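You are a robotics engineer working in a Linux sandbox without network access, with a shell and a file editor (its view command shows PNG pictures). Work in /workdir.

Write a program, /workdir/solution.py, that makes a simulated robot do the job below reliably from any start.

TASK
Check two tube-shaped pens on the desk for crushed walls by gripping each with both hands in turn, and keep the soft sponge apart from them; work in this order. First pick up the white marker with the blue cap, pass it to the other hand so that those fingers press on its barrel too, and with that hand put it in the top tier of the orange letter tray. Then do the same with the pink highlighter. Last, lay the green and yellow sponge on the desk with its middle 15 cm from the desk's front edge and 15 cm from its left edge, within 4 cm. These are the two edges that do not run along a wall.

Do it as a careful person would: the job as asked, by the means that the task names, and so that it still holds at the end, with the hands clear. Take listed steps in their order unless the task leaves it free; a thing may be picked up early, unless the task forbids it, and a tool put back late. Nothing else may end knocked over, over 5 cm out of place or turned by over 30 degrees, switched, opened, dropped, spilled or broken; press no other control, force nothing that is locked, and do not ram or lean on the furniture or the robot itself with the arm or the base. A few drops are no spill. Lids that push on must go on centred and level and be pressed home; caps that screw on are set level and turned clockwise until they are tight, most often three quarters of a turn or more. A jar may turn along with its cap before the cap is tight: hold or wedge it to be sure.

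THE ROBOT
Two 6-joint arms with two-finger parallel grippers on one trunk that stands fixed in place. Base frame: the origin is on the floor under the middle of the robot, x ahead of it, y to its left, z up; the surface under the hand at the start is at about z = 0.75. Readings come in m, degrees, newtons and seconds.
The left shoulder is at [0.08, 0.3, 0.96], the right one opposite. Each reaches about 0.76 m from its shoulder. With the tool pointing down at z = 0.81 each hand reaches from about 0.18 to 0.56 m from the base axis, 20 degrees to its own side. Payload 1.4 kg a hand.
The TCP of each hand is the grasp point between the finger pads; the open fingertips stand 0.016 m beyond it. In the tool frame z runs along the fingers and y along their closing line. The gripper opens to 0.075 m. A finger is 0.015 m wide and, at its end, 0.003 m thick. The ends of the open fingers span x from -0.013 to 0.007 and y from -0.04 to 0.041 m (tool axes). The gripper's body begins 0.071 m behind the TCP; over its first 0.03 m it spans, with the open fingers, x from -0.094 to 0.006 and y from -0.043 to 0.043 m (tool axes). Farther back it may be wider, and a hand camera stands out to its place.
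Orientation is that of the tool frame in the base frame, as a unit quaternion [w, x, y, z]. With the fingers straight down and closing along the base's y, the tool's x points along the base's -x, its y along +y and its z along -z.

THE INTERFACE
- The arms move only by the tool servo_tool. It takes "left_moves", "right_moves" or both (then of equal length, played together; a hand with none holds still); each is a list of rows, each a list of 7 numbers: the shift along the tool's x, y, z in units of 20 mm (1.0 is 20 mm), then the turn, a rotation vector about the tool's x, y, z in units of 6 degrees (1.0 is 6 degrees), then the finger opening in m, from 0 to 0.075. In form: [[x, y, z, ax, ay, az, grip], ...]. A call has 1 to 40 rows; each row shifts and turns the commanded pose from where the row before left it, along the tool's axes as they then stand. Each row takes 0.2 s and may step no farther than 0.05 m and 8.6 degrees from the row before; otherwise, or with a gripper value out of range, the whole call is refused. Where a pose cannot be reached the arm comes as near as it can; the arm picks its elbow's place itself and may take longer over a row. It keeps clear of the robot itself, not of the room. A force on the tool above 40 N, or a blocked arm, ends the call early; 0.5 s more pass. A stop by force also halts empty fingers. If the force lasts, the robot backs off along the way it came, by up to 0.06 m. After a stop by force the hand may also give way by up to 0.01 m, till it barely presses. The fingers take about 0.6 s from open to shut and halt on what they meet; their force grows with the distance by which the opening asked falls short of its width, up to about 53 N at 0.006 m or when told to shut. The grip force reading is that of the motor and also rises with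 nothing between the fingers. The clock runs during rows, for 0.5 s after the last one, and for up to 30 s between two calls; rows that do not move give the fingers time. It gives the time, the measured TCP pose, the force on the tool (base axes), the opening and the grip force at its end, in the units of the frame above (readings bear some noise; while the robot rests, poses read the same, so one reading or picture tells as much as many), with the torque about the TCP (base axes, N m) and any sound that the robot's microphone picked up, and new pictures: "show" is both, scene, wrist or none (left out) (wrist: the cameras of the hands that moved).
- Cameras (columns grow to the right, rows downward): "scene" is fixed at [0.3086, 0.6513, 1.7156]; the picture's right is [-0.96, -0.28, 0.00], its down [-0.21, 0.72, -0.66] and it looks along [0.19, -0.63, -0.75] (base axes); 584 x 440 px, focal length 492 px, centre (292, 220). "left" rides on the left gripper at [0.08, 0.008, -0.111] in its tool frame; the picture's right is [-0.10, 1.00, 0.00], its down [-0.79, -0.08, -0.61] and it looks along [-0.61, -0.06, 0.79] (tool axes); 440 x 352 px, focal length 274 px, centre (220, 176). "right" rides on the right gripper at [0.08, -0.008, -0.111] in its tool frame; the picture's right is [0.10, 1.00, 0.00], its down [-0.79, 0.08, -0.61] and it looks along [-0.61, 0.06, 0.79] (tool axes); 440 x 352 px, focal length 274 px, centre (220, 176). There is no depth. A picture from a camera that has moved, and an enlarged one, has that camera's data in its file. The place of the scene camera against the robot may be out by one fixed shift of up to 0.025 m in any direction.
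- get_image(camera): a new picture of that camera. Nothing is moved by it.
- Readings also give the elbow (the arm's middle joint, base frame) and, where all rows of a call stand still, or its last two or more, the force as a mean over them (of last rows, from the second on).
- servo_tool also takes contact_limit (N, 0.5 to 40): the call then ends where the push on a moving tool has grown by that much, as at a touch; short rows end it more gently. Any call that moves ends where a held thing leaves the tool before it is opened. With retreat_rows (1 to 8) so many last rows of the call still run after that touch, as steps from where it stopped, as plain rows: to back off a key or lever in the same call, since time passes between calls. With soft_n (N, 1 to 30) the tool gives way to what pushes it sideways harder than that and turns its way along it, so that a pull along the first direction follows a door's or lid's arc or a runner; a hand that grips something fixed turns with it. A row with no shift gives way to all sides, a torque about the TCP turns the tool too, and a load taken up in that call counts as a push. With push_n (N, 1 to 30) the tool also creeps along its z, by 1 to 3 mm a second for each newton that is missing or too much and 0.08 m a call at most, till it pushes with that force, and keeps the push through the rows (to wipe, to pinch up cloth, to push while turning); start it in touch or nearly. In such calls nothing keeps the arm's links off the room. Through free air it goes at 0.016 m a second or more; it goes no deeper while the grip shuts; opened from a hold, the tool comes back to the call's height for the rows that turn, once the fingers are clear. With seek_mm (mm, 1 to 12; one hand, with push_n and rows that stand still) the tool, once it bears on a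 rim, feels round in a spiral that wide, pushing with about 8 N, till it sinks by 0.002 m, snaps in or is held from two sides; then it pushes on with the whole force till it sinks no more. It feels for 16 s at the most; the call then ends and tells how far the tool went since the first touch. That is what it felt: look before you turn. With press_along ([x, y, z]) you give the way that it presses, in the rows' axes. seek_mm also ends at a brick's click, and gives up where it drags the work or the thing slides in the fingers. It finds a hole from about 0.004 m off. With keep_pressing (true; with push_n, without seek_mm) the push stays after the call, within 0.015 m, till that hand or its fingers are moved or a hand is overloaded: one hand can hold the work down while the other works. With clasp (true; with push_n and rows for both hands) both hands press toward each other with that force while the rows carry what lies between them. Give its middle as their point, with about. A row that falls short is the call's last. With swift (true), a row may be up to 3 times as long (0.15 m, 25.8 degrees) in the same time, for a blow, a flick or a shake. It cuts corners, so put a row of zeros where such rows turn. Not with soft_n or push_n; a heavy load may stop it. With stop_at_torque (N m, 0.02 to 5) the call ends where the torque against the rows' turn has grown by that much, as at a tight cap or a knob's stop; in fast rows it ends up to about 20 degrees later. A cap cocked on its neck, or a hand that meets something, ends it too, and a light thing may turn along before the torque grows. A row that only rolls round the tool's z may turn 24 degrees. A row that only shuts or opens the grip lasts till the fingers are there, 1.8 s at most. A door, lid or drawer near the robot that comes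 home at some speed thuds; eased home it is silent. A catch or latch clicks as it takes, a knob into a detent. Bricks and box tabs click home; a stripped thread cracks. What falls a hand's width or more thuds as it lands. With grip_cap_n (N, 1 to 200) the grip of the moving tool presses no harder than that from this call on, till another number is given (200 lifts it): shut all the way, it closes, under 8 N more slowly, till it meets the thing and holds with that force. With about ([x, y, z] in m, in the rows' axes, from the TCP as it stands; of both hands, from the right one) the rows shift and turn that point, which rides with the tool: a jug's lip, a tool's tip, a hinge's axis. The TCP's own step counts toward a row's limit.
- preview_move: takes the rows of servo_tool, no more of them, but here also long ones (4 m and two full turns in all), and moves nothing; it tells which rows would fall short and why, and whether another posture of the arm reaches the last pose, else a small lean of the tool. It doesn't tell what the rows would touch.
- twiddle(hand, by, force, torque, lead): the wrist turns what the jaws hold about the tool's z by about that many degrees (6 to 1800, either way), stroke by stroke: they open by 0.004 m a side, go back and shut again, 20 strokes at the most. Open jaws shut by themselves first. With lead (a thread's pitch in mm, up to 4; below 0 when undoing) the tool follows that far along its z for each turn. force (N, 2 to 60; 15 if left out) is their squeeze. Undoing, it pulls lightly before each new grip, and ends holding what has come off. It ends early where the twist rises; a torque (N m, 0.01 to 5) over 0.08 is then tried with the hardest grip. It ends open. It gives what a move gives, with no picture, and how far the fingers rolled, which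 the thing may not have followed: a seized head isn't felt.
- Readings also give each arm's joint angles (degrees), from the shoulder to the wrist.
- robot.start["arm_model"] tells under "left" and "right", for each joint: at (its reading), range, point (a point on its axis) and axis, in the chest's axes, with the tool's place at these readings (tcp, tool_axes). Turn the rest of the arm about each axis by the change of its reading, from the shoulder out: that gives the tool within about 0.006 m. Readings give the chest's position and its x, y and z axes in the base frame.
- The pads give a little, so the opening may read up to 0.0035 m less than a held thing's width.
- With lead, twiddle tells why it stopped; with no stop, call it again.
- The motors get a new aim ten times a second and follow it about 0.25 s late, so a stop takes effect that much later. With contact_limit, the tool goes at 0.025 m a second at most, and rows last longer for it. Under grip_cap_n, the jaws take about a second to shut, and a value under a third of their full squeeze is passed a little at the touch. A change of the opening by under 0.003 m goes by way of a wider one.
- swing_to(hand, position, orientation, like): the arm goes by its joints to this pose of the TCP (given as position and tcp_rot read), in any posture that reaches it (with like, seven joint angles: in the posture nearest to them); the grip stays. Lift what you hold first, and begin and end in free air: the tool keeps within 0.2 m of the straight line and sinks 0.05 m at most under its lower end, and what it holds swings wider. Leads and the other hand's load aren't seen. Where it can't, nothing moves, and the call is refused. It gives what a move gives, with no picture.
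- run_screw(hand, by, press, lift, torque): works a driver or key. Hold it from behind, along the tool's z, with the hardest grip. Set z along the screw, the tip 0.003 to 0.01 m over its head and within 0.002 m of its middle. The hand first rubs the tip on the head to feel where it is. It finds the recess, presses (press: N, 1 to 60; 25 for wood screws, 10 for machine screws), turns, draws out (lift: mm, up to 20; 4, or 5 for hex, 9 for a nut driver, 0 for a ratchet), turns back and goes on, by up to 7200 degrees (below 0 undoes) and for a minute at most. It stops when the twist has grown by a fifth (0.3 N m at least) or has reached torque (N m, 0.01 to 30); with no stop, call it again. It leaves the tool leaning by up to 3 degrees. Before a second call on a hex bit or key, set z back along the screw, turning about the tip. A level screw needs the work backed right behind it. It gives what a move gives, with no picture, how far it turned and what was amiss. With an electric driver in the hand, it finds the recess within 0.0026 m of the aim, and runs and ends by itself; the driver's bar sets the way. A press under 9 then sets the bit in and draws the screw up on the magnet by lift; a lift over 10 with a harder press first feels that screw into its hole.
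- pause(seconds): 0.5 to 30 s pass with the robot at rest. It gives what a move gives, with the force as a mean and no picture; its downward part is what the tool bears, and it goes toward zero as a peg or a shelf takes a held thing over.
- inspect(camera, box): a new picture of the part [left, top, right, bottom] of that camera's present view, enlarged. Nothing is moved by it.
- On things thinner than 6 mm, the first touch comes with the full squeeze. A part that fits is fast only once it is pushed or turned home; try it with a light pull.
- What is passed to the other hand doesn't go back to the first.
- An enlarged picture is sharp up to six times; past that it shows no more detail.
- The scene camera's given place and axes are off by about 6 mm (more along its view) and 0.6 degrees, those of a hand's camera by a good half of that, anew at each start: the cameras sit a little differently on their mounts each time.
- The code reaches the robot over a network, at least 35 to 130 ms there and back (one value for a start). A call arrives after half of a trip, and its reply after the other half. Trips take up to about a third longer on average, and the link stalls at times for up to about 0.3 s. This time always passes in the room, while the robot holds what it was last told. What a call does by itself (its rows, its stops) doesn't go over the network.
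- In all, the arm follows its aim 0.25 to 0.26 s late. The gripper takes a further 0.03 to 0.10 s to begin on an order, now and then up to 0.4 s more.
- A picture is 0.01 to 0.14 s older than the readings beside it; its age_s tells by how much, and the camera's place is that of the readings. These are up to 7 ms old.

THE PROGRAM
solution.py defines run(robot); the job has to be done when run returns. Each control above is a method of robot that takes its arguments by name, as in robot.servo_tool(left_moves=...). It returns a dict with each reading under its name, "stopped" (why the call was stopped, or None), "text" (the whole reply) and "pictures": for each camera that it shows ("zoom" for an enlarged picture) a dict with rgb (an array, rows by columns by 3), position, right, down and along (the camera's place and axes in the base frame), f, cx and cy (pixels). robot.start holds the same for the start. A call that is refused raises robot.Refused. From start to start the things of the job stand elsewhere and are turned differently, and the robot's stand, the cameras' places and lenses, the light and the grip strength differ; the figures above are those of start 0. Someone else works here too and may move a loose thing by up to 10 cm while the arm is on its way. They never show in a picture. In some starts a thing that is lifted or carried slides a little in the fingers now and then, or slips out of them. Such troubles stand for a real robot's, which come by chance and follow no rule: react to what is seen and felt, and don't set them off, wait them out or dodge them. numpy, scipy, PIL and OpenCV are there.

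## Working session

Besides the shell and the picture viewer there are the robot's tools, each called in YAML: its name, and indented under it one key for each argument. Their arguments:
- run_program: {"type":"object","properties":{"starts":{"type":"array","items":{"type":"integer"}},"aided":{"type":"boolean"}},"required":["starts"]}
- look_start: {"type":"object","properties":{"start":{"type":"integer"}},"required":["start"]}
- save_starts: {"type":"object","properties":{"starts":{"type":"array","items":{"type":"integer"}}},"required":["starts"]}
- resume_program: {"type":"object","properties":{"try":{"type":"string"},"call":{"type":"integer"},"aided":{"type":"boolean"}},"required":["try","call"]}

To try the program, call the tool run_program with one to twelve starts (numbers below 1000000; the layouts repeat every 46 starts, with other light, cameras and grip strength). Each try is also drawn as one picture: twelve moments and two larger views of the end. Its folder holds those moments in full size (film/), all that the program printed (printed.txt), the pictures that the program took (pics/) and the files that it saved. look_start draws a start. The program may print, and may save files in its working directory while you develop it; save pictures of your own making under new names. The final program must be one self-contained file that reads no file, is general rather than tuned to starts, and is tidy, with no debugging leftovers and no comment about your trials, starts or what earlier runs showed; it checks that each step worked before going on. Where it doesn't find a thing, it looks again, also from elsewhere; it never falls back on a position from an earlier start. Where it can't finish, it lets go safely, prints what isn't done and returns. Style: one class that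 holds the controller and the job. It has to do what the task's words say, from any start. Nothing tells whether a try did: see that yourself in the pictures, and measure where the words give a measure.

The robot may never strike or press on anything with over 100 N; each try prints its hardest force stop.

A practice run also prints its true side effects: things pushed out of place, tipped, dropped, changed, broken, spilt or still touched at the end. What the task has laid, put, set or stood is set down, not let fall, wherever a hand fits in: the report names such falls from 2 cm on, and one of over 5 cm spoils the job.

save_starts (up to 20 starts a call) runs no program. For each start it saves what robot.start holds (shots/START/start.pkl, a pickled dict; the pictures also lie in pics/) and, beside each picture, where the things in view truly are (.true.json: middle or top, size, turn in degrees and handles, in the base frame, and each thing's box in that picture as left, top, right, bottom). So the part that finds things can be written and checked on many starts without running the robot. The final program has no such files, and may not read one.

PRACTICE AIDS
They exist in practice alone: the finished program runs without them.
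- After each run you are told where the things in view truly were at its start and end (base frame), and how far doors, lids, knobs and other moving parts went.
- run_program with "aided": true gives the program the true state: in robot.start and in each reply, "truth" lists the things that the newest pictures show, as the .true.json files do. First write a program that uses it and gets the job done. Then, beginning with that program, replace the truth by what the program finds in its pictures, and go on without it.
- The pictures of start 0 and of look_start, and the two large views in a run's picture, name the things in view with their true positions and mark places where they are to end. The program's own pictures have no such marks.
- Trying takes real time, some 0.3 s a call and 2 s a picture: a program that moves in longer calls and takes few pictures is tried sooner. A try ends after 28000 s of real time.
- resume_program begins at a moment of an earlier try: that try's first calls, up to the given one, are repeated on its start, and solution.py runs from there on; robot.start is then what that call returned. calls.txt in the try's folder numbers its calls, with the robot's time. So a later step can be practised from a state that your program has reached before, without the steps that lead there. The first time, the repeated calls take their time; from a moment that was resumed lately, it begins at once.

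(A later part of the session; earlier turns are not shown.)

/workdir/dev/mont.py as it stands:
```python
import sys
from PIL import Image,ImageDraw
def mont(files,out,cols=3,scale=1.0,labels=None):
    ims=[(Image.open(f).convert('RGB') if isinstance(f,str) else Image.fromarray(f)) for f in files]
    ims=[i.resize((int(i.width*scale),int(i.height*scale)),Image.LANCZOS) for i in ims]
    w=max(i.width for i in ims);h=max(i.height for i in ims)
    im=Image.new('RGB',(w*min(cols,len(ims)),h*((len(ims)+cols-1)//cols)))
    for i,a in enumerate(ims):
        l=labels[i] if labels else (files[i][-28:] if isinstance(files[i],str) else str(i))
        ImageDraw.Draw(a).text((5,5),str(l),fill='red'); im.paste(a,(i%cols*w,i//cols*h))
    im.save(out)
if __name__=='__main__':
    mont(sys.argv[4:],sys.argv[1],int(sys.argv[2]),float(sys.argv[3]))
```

```bash
cd /workdir && cat solution.py | sed -n 900,1316p
```

```text
        costs = (2e-4 * np.abs(roll) + 1e-4 * np.abs(yaw) + 0.3 * np.abs(places[:, 1, 3] - lane)
                 - 0.5 * np.minimum(front, 0.05))
        self.check_tray()
        self.set_down("tray", places, costs)

    def lay_within_reach(self, hand, use):
        """Set the load down on bare desk, where a hand can pick it up afresh for a use."""
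        name = self.load.name
        x, y, yaw = grid(*[np.arange(0.07, 0.5, 0.04)] * 2, np.arange(0, 360, 20))
        places = shift(x, y, THINGS[name].rest) @ turn("z", yaw)
        poses = self.where["desk"] @ places
        grips, _, costs = grasps(name, use)
        room = joint_room(self.arm[hand], poses[:, None] @ grips[np.argsort(costs)[:20]]).max(1)
        bare = KDTree(GROUND[self.ground != WOOD]).query(origin(poses))[0]
        pitch = np.degrees(np.arcsin(self.load.pose[2, 0]))
        self.set_down("desk", places @ turn("y", pitch - np.clip(pitch, -42, 42)),
                      -np.minimum(bare, 0.09) - 0.003 * np.minimum(room, 18))

    def set_down(self, support, places, costs):
        """Lay the load at the best of some places, given in the frame of the desk or the tray."""
        hand, name = self.load.hand, self.load.name
        width = RELEASE_OPENING if name in PENS else OPEN
        lift, back = (0.07, 0.05) if support == "tray" else (0.05, 0.0)
        chosen = None
        for _ in range(4):
            tools = self.where[support] @ places @ inv(self.load.pose)
            tools = shift(z=self.where[support][2, 3] - self.lowest(hand, tools, width)) @ tools
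            porches = porch(tools, lift, back)
            arrived = chosen is not None
            scores = self.rate(hand, tools, porches, width) - costs
            chosen = self.choose(scores, chosen, f"set the {name} down")
            if arrived and near(self.pose(hand), porches[chosen], 0.025, 10):
                break
            self.travel(hand, porches[chosen])
            self.check_load()
            if support == "tray":
                self.check_tray()
        self.settle(hand, shift(z=0.03) @ tools[chosen], step=0.008)
        self.touch_down(hand, tools[chosen])
        self.where[name] = levelled(self.pose(hand) @ self.load.pose)
        self.laid.add(name)
        self.load = None
        self.grip(hand, width)
        self.rise(hand, self.pose(hand)[2, 3] + 0.02)
        self.settle(hand, porches[chosen])

    # Seeing

    def check_mount(self, hand, picture):
        if hand in self.unchecked and self.width(hand) > OPEN - 0.0005:
            mount = true_mount(make_view(picture, self.mount[hand], self.cast[hand]))
            if mount is not None:
                self.mount[hand] = mount
                self.unchecked.remove(hand)

    def view(self, camera, name=None, pose=None):
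        """A new view; given a thing and its pose, the scene's is enlarged round it."""
        if name is None:
            picture = self.robot.get_image(camera=camera)["pictures"][camera]
        else:
            pixels = project(self.scene, carry(pose, outline_points(name)))
            box = np.r_[np.clip(pixels.min(0) - 40, 0, self.scene.size - 40),
                        np.clip(pixels.max(0) + 40, 40, self.scene.size)].astype(int).tolist()
            picture = self.robot.inspect(camera=camera, box=box)["pictures"]["zoom"]
        if camera in SIDE:
            self.check_mount(camera, picture)
            return make_view(picture, self.pose(camera) @ self.mount[camera], self.cast[camera])
        view = make_view(picture, self.scene.pose, self.cast[camera])
        for hand in SIDE:
            centres, radii = arm_spheres(self.arm[hand], self.pose(hand), self.width(hand))
            hide(view, centres[radii > 0.03], radii[radii > 0.03] + 0.02)
        return view

    def chart(self, view):
        """Keep what a view shows of where the desk is bare."""
        wood = view.colours["wood"] - view.colours["orange"]
        seen = np.where(sample(view, (1 - wood) * view.clear, GROUND) > 0.7, CLUTTER,
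                        WOOD * (sample(view, wood, GROUND) > 0.5))
        eye = origin(view.pose)
        steep = eye[2] - DESK_Z > 0.45 * norm(GROUND - eye, axis=2)
        self.ground = np.maximum(self.ground, seen * steep)

    def note(self, name, found):
        """Take a match as a thing's place if it is good enough, and tell whether it was."""
        if merit(found) > SURE:
            self.where[name] = levelled(found.pose)
        return merit(found) > SURE

    def spot(self, name, camera):
        """Seek a thing in a camera's picture, and tell whether it is there."""
        tray = None if name == "tray" else self.where["tray"]
        found = search(self.view(camera), name, tray)
        guess = found.pose if merit(found) > SURE / 2 else self.where.get(name)
        if camera == "scene" and name != "tray" and guess is not None:
            found = max(found, search(self.view(camera, name, guess), name, tray), key=merit)
        return self.note(name, found)

    def lookouts(self, name):
        """Cameras to look with: the scene's, with the arms in various places, then the hands'."""
        yield "scene"
        for swing in (100, 5):
            for hand in self.free_hands():
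                self.travel(hand, parked(self.arm[hand], swing))
            yield "scene"
        places = [self.where[thing] for thing in (name, "tray") if thing in self.where]
        places += list(self.where["desk"] @ shift(*grid([0.1, 0.28, 0.46], [0.1, 0.28, 0.46])))
        yield from filter(None, map(self.hover, places))

    def find(self, name):
        if not any(self.spot(name, camera) for camera in self.lookouts(name)):
            raise RuntimeError(f"the {name} wasn't found")

    def sights(self, hand):
        """Look at the sponge from widely different postures, and return the lines of sight."""
        arm = self.arm[hand]
        postures = joints_for(arm, self.viewpoints(hand, self.where["sponge"], 0.38))
        tried, sights = [self.joints(hand)], []
        while len(sights) < 6:
            if len(tried) > min(len(postures), 10):
                raise RuntimeError(f"the {hand} hand sees too little of the sponge")
            tried.append(postures[cdist(postures, tried).min(1).argmax()])
            self.travel(hand, pose_for(arm, tried[-1]))
            self.grip(hand, OPEN)
            view = self.view(hand)
            found = search(view, "sponge")
            if found.pose is not None:
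                found = fit(view, "sponge", found.pose, (0.05, 0.05, 0.05, 10, 10, 15))
            if min(found.score, found.shown) > 0.78:
                line = inv(self.pose(hand)) @ [view.pose, found.pose @ LANDMARK]
                sights.append((self.joints(hand), origin(line)))
        self.stand_aside(hand)
        return sights

    def overlooks(self, hand, pose):
        """Whether a hand's camera looks down on a thing steeply enough to tell how it lies."""
        eye = origin(inv(pose) @ self.pose(hand) @ self.mount[hand])
        return eye[2] > 0.3 * norm(eye)

    def check_tray(self):
        """See where the tray stands now, with what lies in it."""
        tray = self.where["tray"]
        found = fit(self.view("scene"), "tray", tray, (0.1, 0.1, 0, 0, 0, 15), (0.03, 0.015, 0.005))
        for name, pose in self.where.items():
            if merit(found) > SURE and pose[2, 3] >= tray[2, 3]:
                self.where[name] = found.pose @ inv(tray) @ pose

    def place_desk(self, views):
        """Find the desk's free corner; the tray's open side tells which edge is the front."""
        tray = self.where["tray"]
        self.where["desk"] = search_desk(views, origin(tray @ shift(-0.5)),
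                                         heading(tray) - np.arange(55, 126))

    def check_load(self):
        """Make sure that the load is still held, and see how it lies in the fingers now."""
        load, tool = self.load, self.pose(self.load.hand)
        if not self.holds(load.hand, load.name):
            raise RuntimeError(f"the {load.name} has left the hand")
        if self.overlooks(load.hand, tool @ load.pose):
            found = fit(self.view(load.hand), load.name, tool @ load.pose,
                        (0.01, 0.001, 0.001, 0, 4, 1))
            if merit(found) > SURE:
                load.pose = inv(tool) @ found.pose

    # Planning

    def viewpoints(self, hand, place, farthest):
        """Tool poses, well clear of everything, from which a hand's camera sees a place."""
        around, slant, roll, distance = np.random.default_rng(self.troubles).uniform(
            [0, 120, 0, 0.22], [360, 180, 360, farthest], (20000, 4)).T
        tools = (place @ turn("z", around) @ turn("x", slant) @ turn("z", roll)
                 @ shift(z=-distance) @ turn("x", -18) @ inv(self.mount[hand]))
        tools = tools[joint_room(self.arm[hand], tools) > 10][:1500]
        return tools[self.clearance(hand, tools, OPEN) > 0.07]

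    def plan_handover(self, pen):
        """Where the first hand offers the pen, and the second hand's hold in the pen's frame."""
        giver, taker = self.giver, self.taker
        x, y, z, yaw, roll, apart = grid(
            [0.36, 0.42, 0.54], [-0.2, -0.14, -0.08, 0.0, 0.1], [0.81, 0.84, 0.88],
            np.arange(-180, 180, 15), np.arange(-75, 76, 15), [-100, -80, 80, 100])
        pens = shift(x, y, z) @ turn("z", yaw) @ turn("x", roll)
        holds = shift(THINGS[pen].holds[0]) @ turn("x", apart)
        gives = pens @ inv(self.load.pose)
        takes = (pens @ holds)[:, None] @ TAKE_STAGES
        room = np.c_[joint_room(self.arm[giver], gives[:, None] @ shift(z=[0, -0.06])),
                     joint_room(self.arm[taker], takes)].min(1)
        aside = parked(self.arm[giver], 70)
        # A pen that slips should fall little, on the desk and within the second hand's reach.
        bonus = (4e-4 * np.minimum(room, 25) + 0.3 * np.minimum(self.inland(pens), 0.11) - 0.1 * z
                 - 0.04 * norm(origin(pens) - self.arm[taker].base, axis=1))
        scores = np.full(len(pens), -np.inf)
        for i in sorted(np.flatnonzero(room > 10), key=lambda i: -bonus[i]):
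            if bonus[i] + 0.022 > scores.max():
                gap = min(
                    self.clearance(giver, gives[i:i + 1], PEN_OPENING)[0] - 0.01,
                    self.clearance(taker, takes[i], TAKE_OPENING, pen, aside).min() - 0.015,
                    self.clearance(taker, takes[i], TAKE_OPENING, pen, gives[i]).min())
                if gap > 0.005:
                    scores[i] = bonus[i] + min(gap, 0.022)
        best = self.choose(scores, None, f"pass the {pen}")
        return gives[best], holds[best]

    def choose(self, scores, earlier, purpose):
        """The index of the best score, or the earlier choice if that is nearly as good.

        After troubles the scores are jumbled a little, so that the same isn't tried again.
        """
        if scores.max() == -np.inf:
            raise RuntimeError(f"no way to {purpose}")
        jumble = np.random.default_rng(self.troubles).random(len(scores))
        scores = scores + 0.003 * self.troubles * jumble
        if earlier is not None and scores[earlier] > scores.max() - 0.006:
            return earlier
        return scores.argmax()

    def inland(self, poses):
        """How far each pose is from the nearer of the desk's free edges."""
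        return origin(inv(self.where["desk"]) @ poses)[..., :2].min(-1)

    def lowest(self, hand, poses, width):
        """The height of the lowest point of fingertips and load, for each tool pose."""
        rows = filling(self.load.name)
        tips = hand_spheres(self.arm[hand], width)
        rows = np.r_[np.c_[carry(self.load.pose, rows[:, :3]), rows[:, 3]], tips[tips[:, 2] > 0]]
        return (carry(poses, rows[:, :3])[..., 2] - rows[:, 3]).min(-1)

    def spheres(self, hand, poses, width, skip):
        """Centres and radii for an arm and its load, and which of them are fingers or load."""
        centres, radii = arm_spheres(self.arm[hand], poses, width)
        low = radii < 0.007
        if self.load and self.load.hand == hand and self.load.name != skip:
            rows = filling(self.load.name)
            centres = np.concatenate([centres, carry(poses @ self.load.pose, rows[:, :3])], -2)
            radii, low = np.r_[radii, rows[:, 3]], np.r_[low, [True] * len(rows)]
        return centres, radii, low

    def clearance(self, hand, poses, width, skip=None, other=None, give=0.0):
        """How near an arm and its load come to anything, for each tool pose.

        skip names a thing to leave out. other is the other hand's pose, if not its present one.
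        Fingers and load count as farther from the desk and the tray's floors by give.
        """
        centres, radii, low = self.spheres(hand, poses, width, skip)
        obstacles = [box for name, pose in self.where.items() if name != skip
                     for box in boxes(name, pose)]
        outer = norm(centres - self.arm[hand].base, axis=-1) > 0.1
        gaps = [(box_distance(carry(inv(pose), centres), half) - radii + give * bears * low)
                .min(-1, where=outer, initial=1) for pose, half, bears in obstacles + TRUNK]
        partner = "left" if hand == "right" else "right"
        others, sizes, _ = self.spheres(partner, self.pose(partner) if other is None else other,
                                        max(self.width(partner), RELEASE_OPENING), skip)
        gaps.append([((cdist(own, others) - sizes).min(1) - radii).min() for own in centres])
        return np.min([*gaps, own_clearance(self.arm[hand], poses)], 0)

    def rate(self, hand, poses, porches, width, skip=None):
        """How good tool poses are to come down to from their porches, by clearance and reach."""
        arm = self.arm[hand]
        room = np.minimum(joint_room(arm, poses) - 3, joint_room(arm, porches))
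        gap = np.zeros(len(poses))
        gap[room > 0] = np.minimum(self.clearance(hand, poses[room > 0], width, skip, give=0.04),
                                   self.clearance(hand, porches[room > 0], width, skip))
        return np.where(gap > 0.002, np.minimum(gap, 0.03) + 4e-4 * np.minimum(room, 17), -np.inf)

    def rate_grips(self, name, hand, use):
        grips, _, costs = grasps(name, use)
        tools = self.where[name] @ grips
        width = PEN_OPENING if name in PENS else OPEN
        return self.rate(hand, tools, porch(tools), width, name) - costs

    def route(self, hand, goal):
        """Tool poses that lead to a goal, by a short way that keeps well clear of everything."""
        arm, width = self.arm[hand], max(self.opening[hand], self.width(hand))
        ends = np.array([self.pose(hand), goal])
        at_ends = self.clearance(hand, ends, width)
        nodes = np.concatenate([retreats(arm, pose) for pose in ends])
        joints = joints_for(arm, nodes)
        last = len(retreats(arm, ends[0]))

        @cache
        def leg(start, end):
            count = int(norm(joints[end] - joints[start]) / 4) + 2
            poses = pose_for(arm, np.linspace(joints[start], joints[end], count)[1:])
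            wanted = (at_ends + 0.2 * cdist(origin(poses), origin(ends))).min(1, initial=0.05)
            return poses, (wanted - self.clearance(hand, poses, width)).max(initial=0.005)

        def toll(way):
            carried = self.load is not None and self.load.hand == hand
            return (0.02 * norm(np.diff(origin(nodes[way]), axis=0), axis=1).sum()
                    + 0.1 * carried * max(0.06 - self.inland(nodes[way]).min(), 0))

        least, best = np.inf, None
        for way in sorted(([0, a, b, last] for a in range(last) for b in range(last, len(nodes))),
                          key=toll):
            legs = [way[:2], way[2:], way[1:3]]
            if all(toll(way) + leg(*pair)[1] < least for pair in legs):
                least, best = toll(way) + max(leg(*pair)[1] for pair in legs), way
        path = np.concatenate([leg(*pair)[0] for pair in zip(best, best[1:])])
        if self.clearance(hand, path, width).min() < at_ends.min(initial=0.025) - 0.012:
            raise RuntimeError("no free way for the arm")
        return path

    # Moving

    def joints(self, hand):
        return joints_for(self.given[hand], read_pose(self.reading, hand))

    def pose(self, hand):
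        return pose_for(self.arm[hand], self.joints(hand))

    def width(self, hand):
        return self.reading[hand + "_width"]

    def holds(self, hand, name):
        width = 2 * THINGS[name].half[1]
        return 0.5 * width < self.width(hand) < width + 0.003

    def free_hands(self):
        return [hand for hand in (self.taker, self.giver)
                if self.load is None or self.load.hand != hand]

    def nearest_first(self, hands, place):
        return sorted(hands, key=lambda hand: norm(origin(place) - self.arm[hand].base))

    def play(self, hand, postures, step=0.012, **options):
        """Lead a hand straight from posture to posture, a step in each row."""
        arm = self.given[hand]
        poses = between(pose_for(arm, [self.aim[hand], *postures]), step)
        for first in range(0, len(poses), 40):
            part = [pose_for(arm, self.aim[hand]), *poses[first:first + 40]]
            rows = [[*(to_vector(inv(a) @ b) / ROW_UNITS).tolist(), self.opening[hand]]
                    for a, b in zip(part, part[1:])]
            self.reading = reply = self.robot.servo_tool(**{hand + "_moves": rows}, **options)
            self.aim[hand] = joints_for(arm, part[-1])
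            short = [float(gap) for gap in re.findall(r"short by ([\d.]+) m", reply["text"])]
            if reply["stopped"] or short:
                self.aim = {side: self.joints(side) for side in SIDE}
                self.adrift = set(SIDE)
            self.stay()
            if reply["stopped"] or any(short):
                raise RuntimeError(reply["stopped"] or f"the {hand} arm fell short")

    def stay(self):
        """Aim hands at where they are if their aim isn't known, as after a move was cut short."""
        for hand in sorted(self.adrift):
            posture = self.joints(hand)
            with suppress(self.robot.Refused):
                self.reading = self.robot.swing_to(hand=hand,
                                                   position=self.reading[hand + "_position"],
                                                   orientation=self.reading[hand + "_tcp_rot"])
                self.aim[hand] = posture
                self.adrift.remove(hand)

    def grip(self, hand, opening, **options):
        self.opening[hand] = opening
        self.play(hand, [self.aim[hand]] * (3 if opening else 7), **options)

    def settle(self, hand, goal, step=0.012, tries=1):
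        """Go straight to a pose, leading each joint by as much as friction holds it back."""
        wanted = joints_for(self.arm[hand], goal)
        for attempt in range(tries):
            if near(self.pose(hand), goal, 0.002, 1.5):
                break
            now = self.joints(hand)
            lag, way = self.aim[hand] - now, wanted - now
            kept = (np.abs(way) < 0.12) | ((lag * way > 0) & (attempt > 0))
            lead = JOINT_LAG * np.where(kept, np.clip(lag / JOINT_LAG, -1.8, 1.8), np.sign(way))
            self.play(hand, [now + lead, wanted + lead], step)

    def touch_down(self, hand, goal):
        """Go down to a pose, and on till the hand lags by more than friction accounts for."""
        arm = self.arm[hand]
        slack = 0.033 * norm((origin(goal) - arm.base)[:2])
        self.settle(hand, shift(z=0.3 * slack) @ goal, step=0.004)
        for _ in range(7):
            aim = pose_for(arm, self.aim[hand])
            if self.pose(hand)[2, 3] - aim[2, 3] > slack:
                return
            self.play(hand, [joints_for(arm, shift(z=-0.003 - 0.3 * slack) @ aim)], 0.004)
        raise RuntimeError("the hand met nothing to rest on")

    def rise(self, hand, z):
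        if z > self.pose(hand)[2, 3]:
            self.settle(hand, shift(z=z - self.pose(hand)[2, 3]) @ self.pose(hand))

    def travel(self, hand, goal):
        self.play(hand, joints_for(self.arm[hand], self.route(hand, goal)), 0.04)

    def hover(self, place):
        """Bring a free hand to where its camera looks down on a place; tell which, or None."""
        for hand in self.nearest_first(self.free_hands(), place):
            tools = self.viewpoints(hand, place, 0.5)
            if len(tools):
                misses = origin(tools @ self.mount[hand]) - origin(place @ shift(z=0.35))
                self.travel(hand, tools[norm(misses, axis=1).argmin()])
                return hand
        return None

    def stand_aside(self, hand):
        """Park an arm where it hides least of the desk from the scene camera."""
        x, y = grid(np.arange(0.2, 0.75, 0.05), np.arange(-0.5, 0.3, 0.05))
        arm = self.arm[hand]
        sights = np.linspace(np.c_[x, y, np.full(x.shape, DESK_Z)], origin(self.scene.pose), 30)

        def hidden(swing):
            centres, radii = arm_spheres(arm, parked(arm, swing), OPEN)
            gaps = cdist(sights.reshape(-1, 3), centres[radii > 0.01]).min(1).reshape(30, -1)
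            return (gaps.min(0) < 0.06).sum() + 0.05 * abs(swing - 70)

        goal = parked(arm, min((10, 40, 70, 100), key=hidden))
        if not near(self.pose(hand), goal, 0.03, 10):
            if "tray" not in self.where:
                self.play(hand, [joints_for(arm, parked(arm, 0))], 0.03)
            self.travel(hand, goal)


def run(robot):
    PenCheck(robot).run()
```

```bash
cd /workdir && mkdir -p /tmp/m && p=runs/035_start1029/pics && python dev/mont.py /tmp/m/a1029.png 3 0.9 $p/079_scene.png $p/080_zoom.png $p/082_right.png $p/085_right.png $p/088_scene.png $p/091_right.png; p=runs/035_start1035/pics; python dev/mont.py /tmp/m/a1035.png 6 0.6 $p/206_scene.png $p/21[0-9]_right.png $p/22[0-9]_right.png $p/23[0-9]_right.png $p/241_right.png $p/245_scene.png; p=runs/035_start1042/pics; python dev/mont.py /tmp/m/a1042.png 3 0.9 $p/078_scene.png $p/079_zoom.png $p/081_right.png $p/084_right.png $p/087_scene.png $p/088_zoom.png; ls /tmp/m
```

```text
a1029.png
a1035.png
a1042.png
```

View /tmp/m/a1029.png

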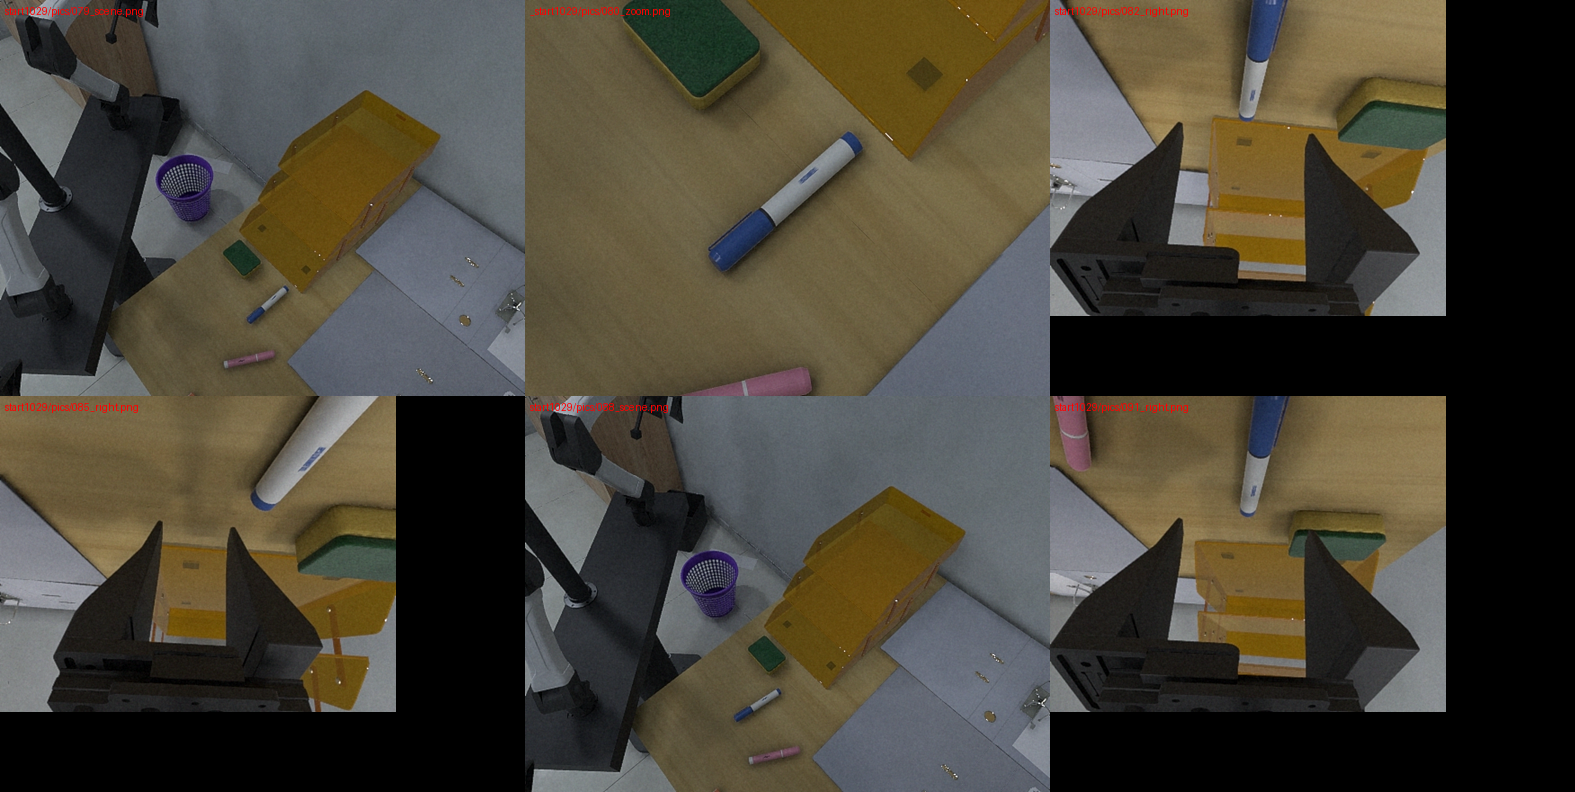

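View /tmp/m/a1035.png

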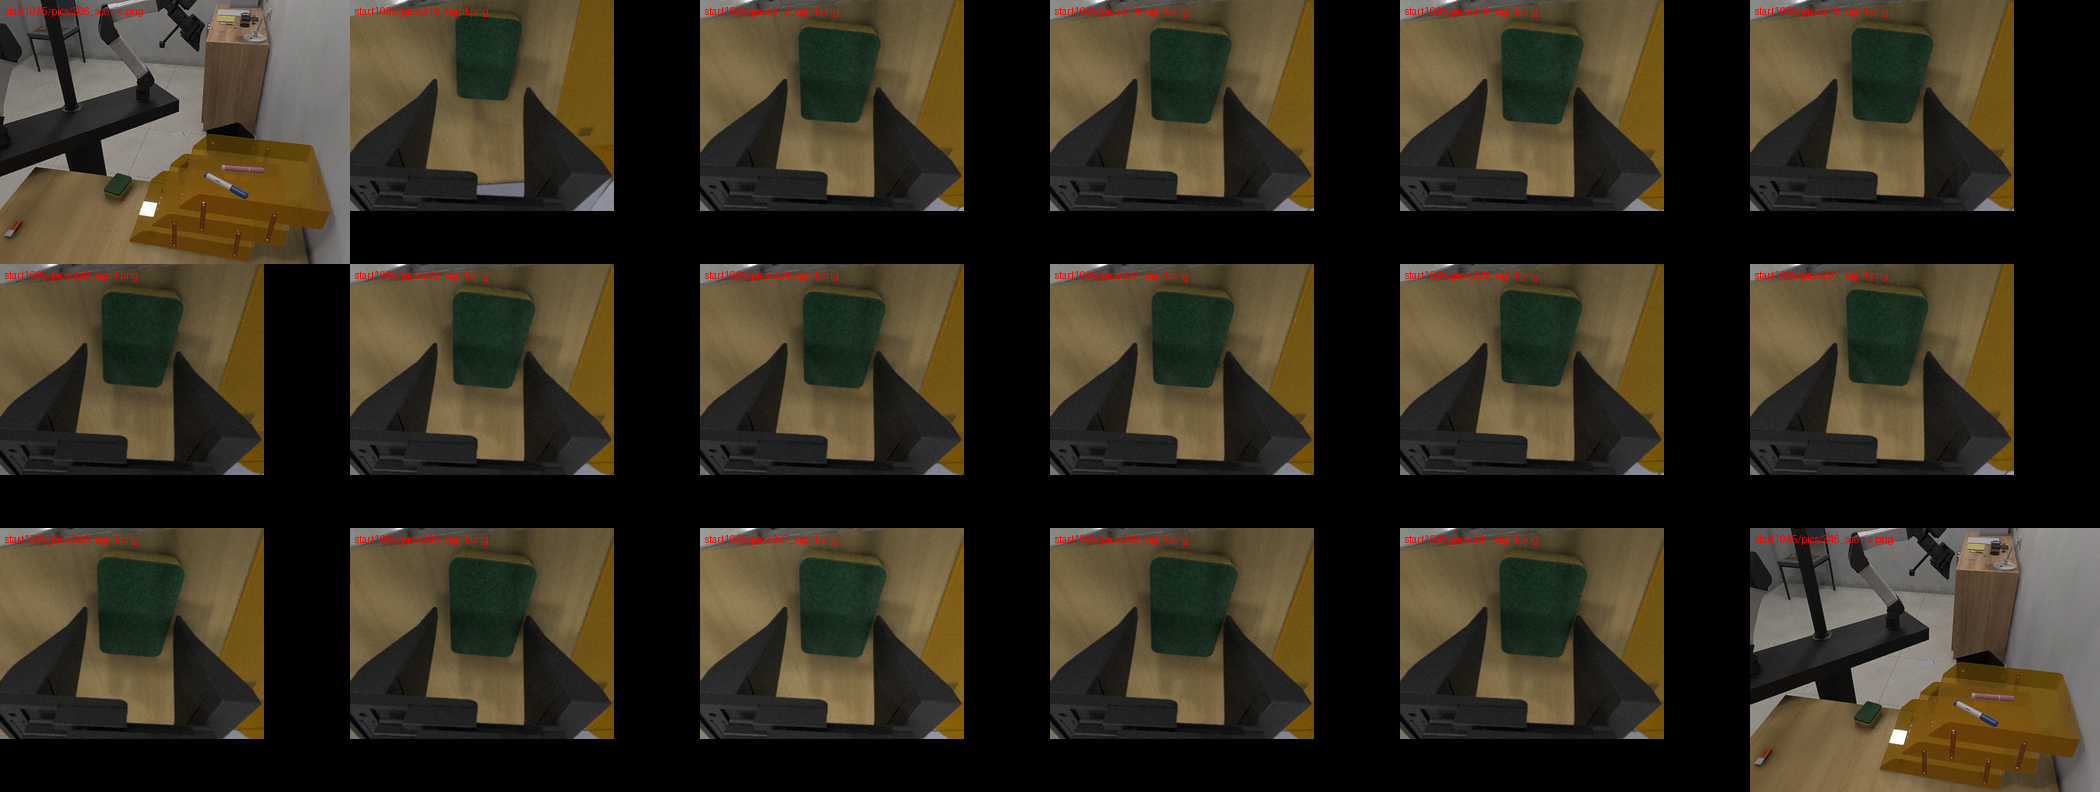

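View /tmp/m/a1042.png

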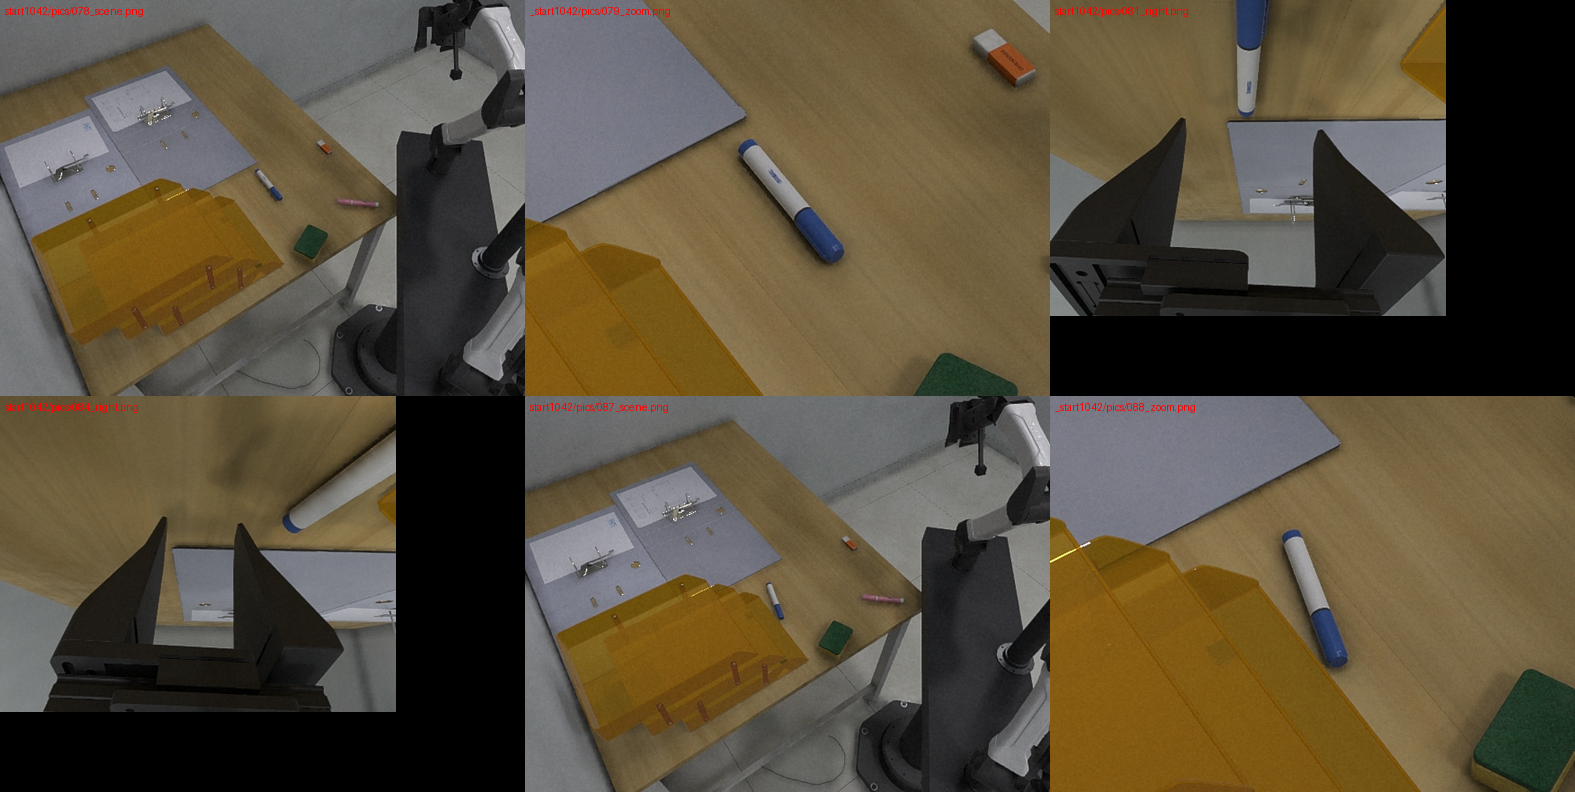

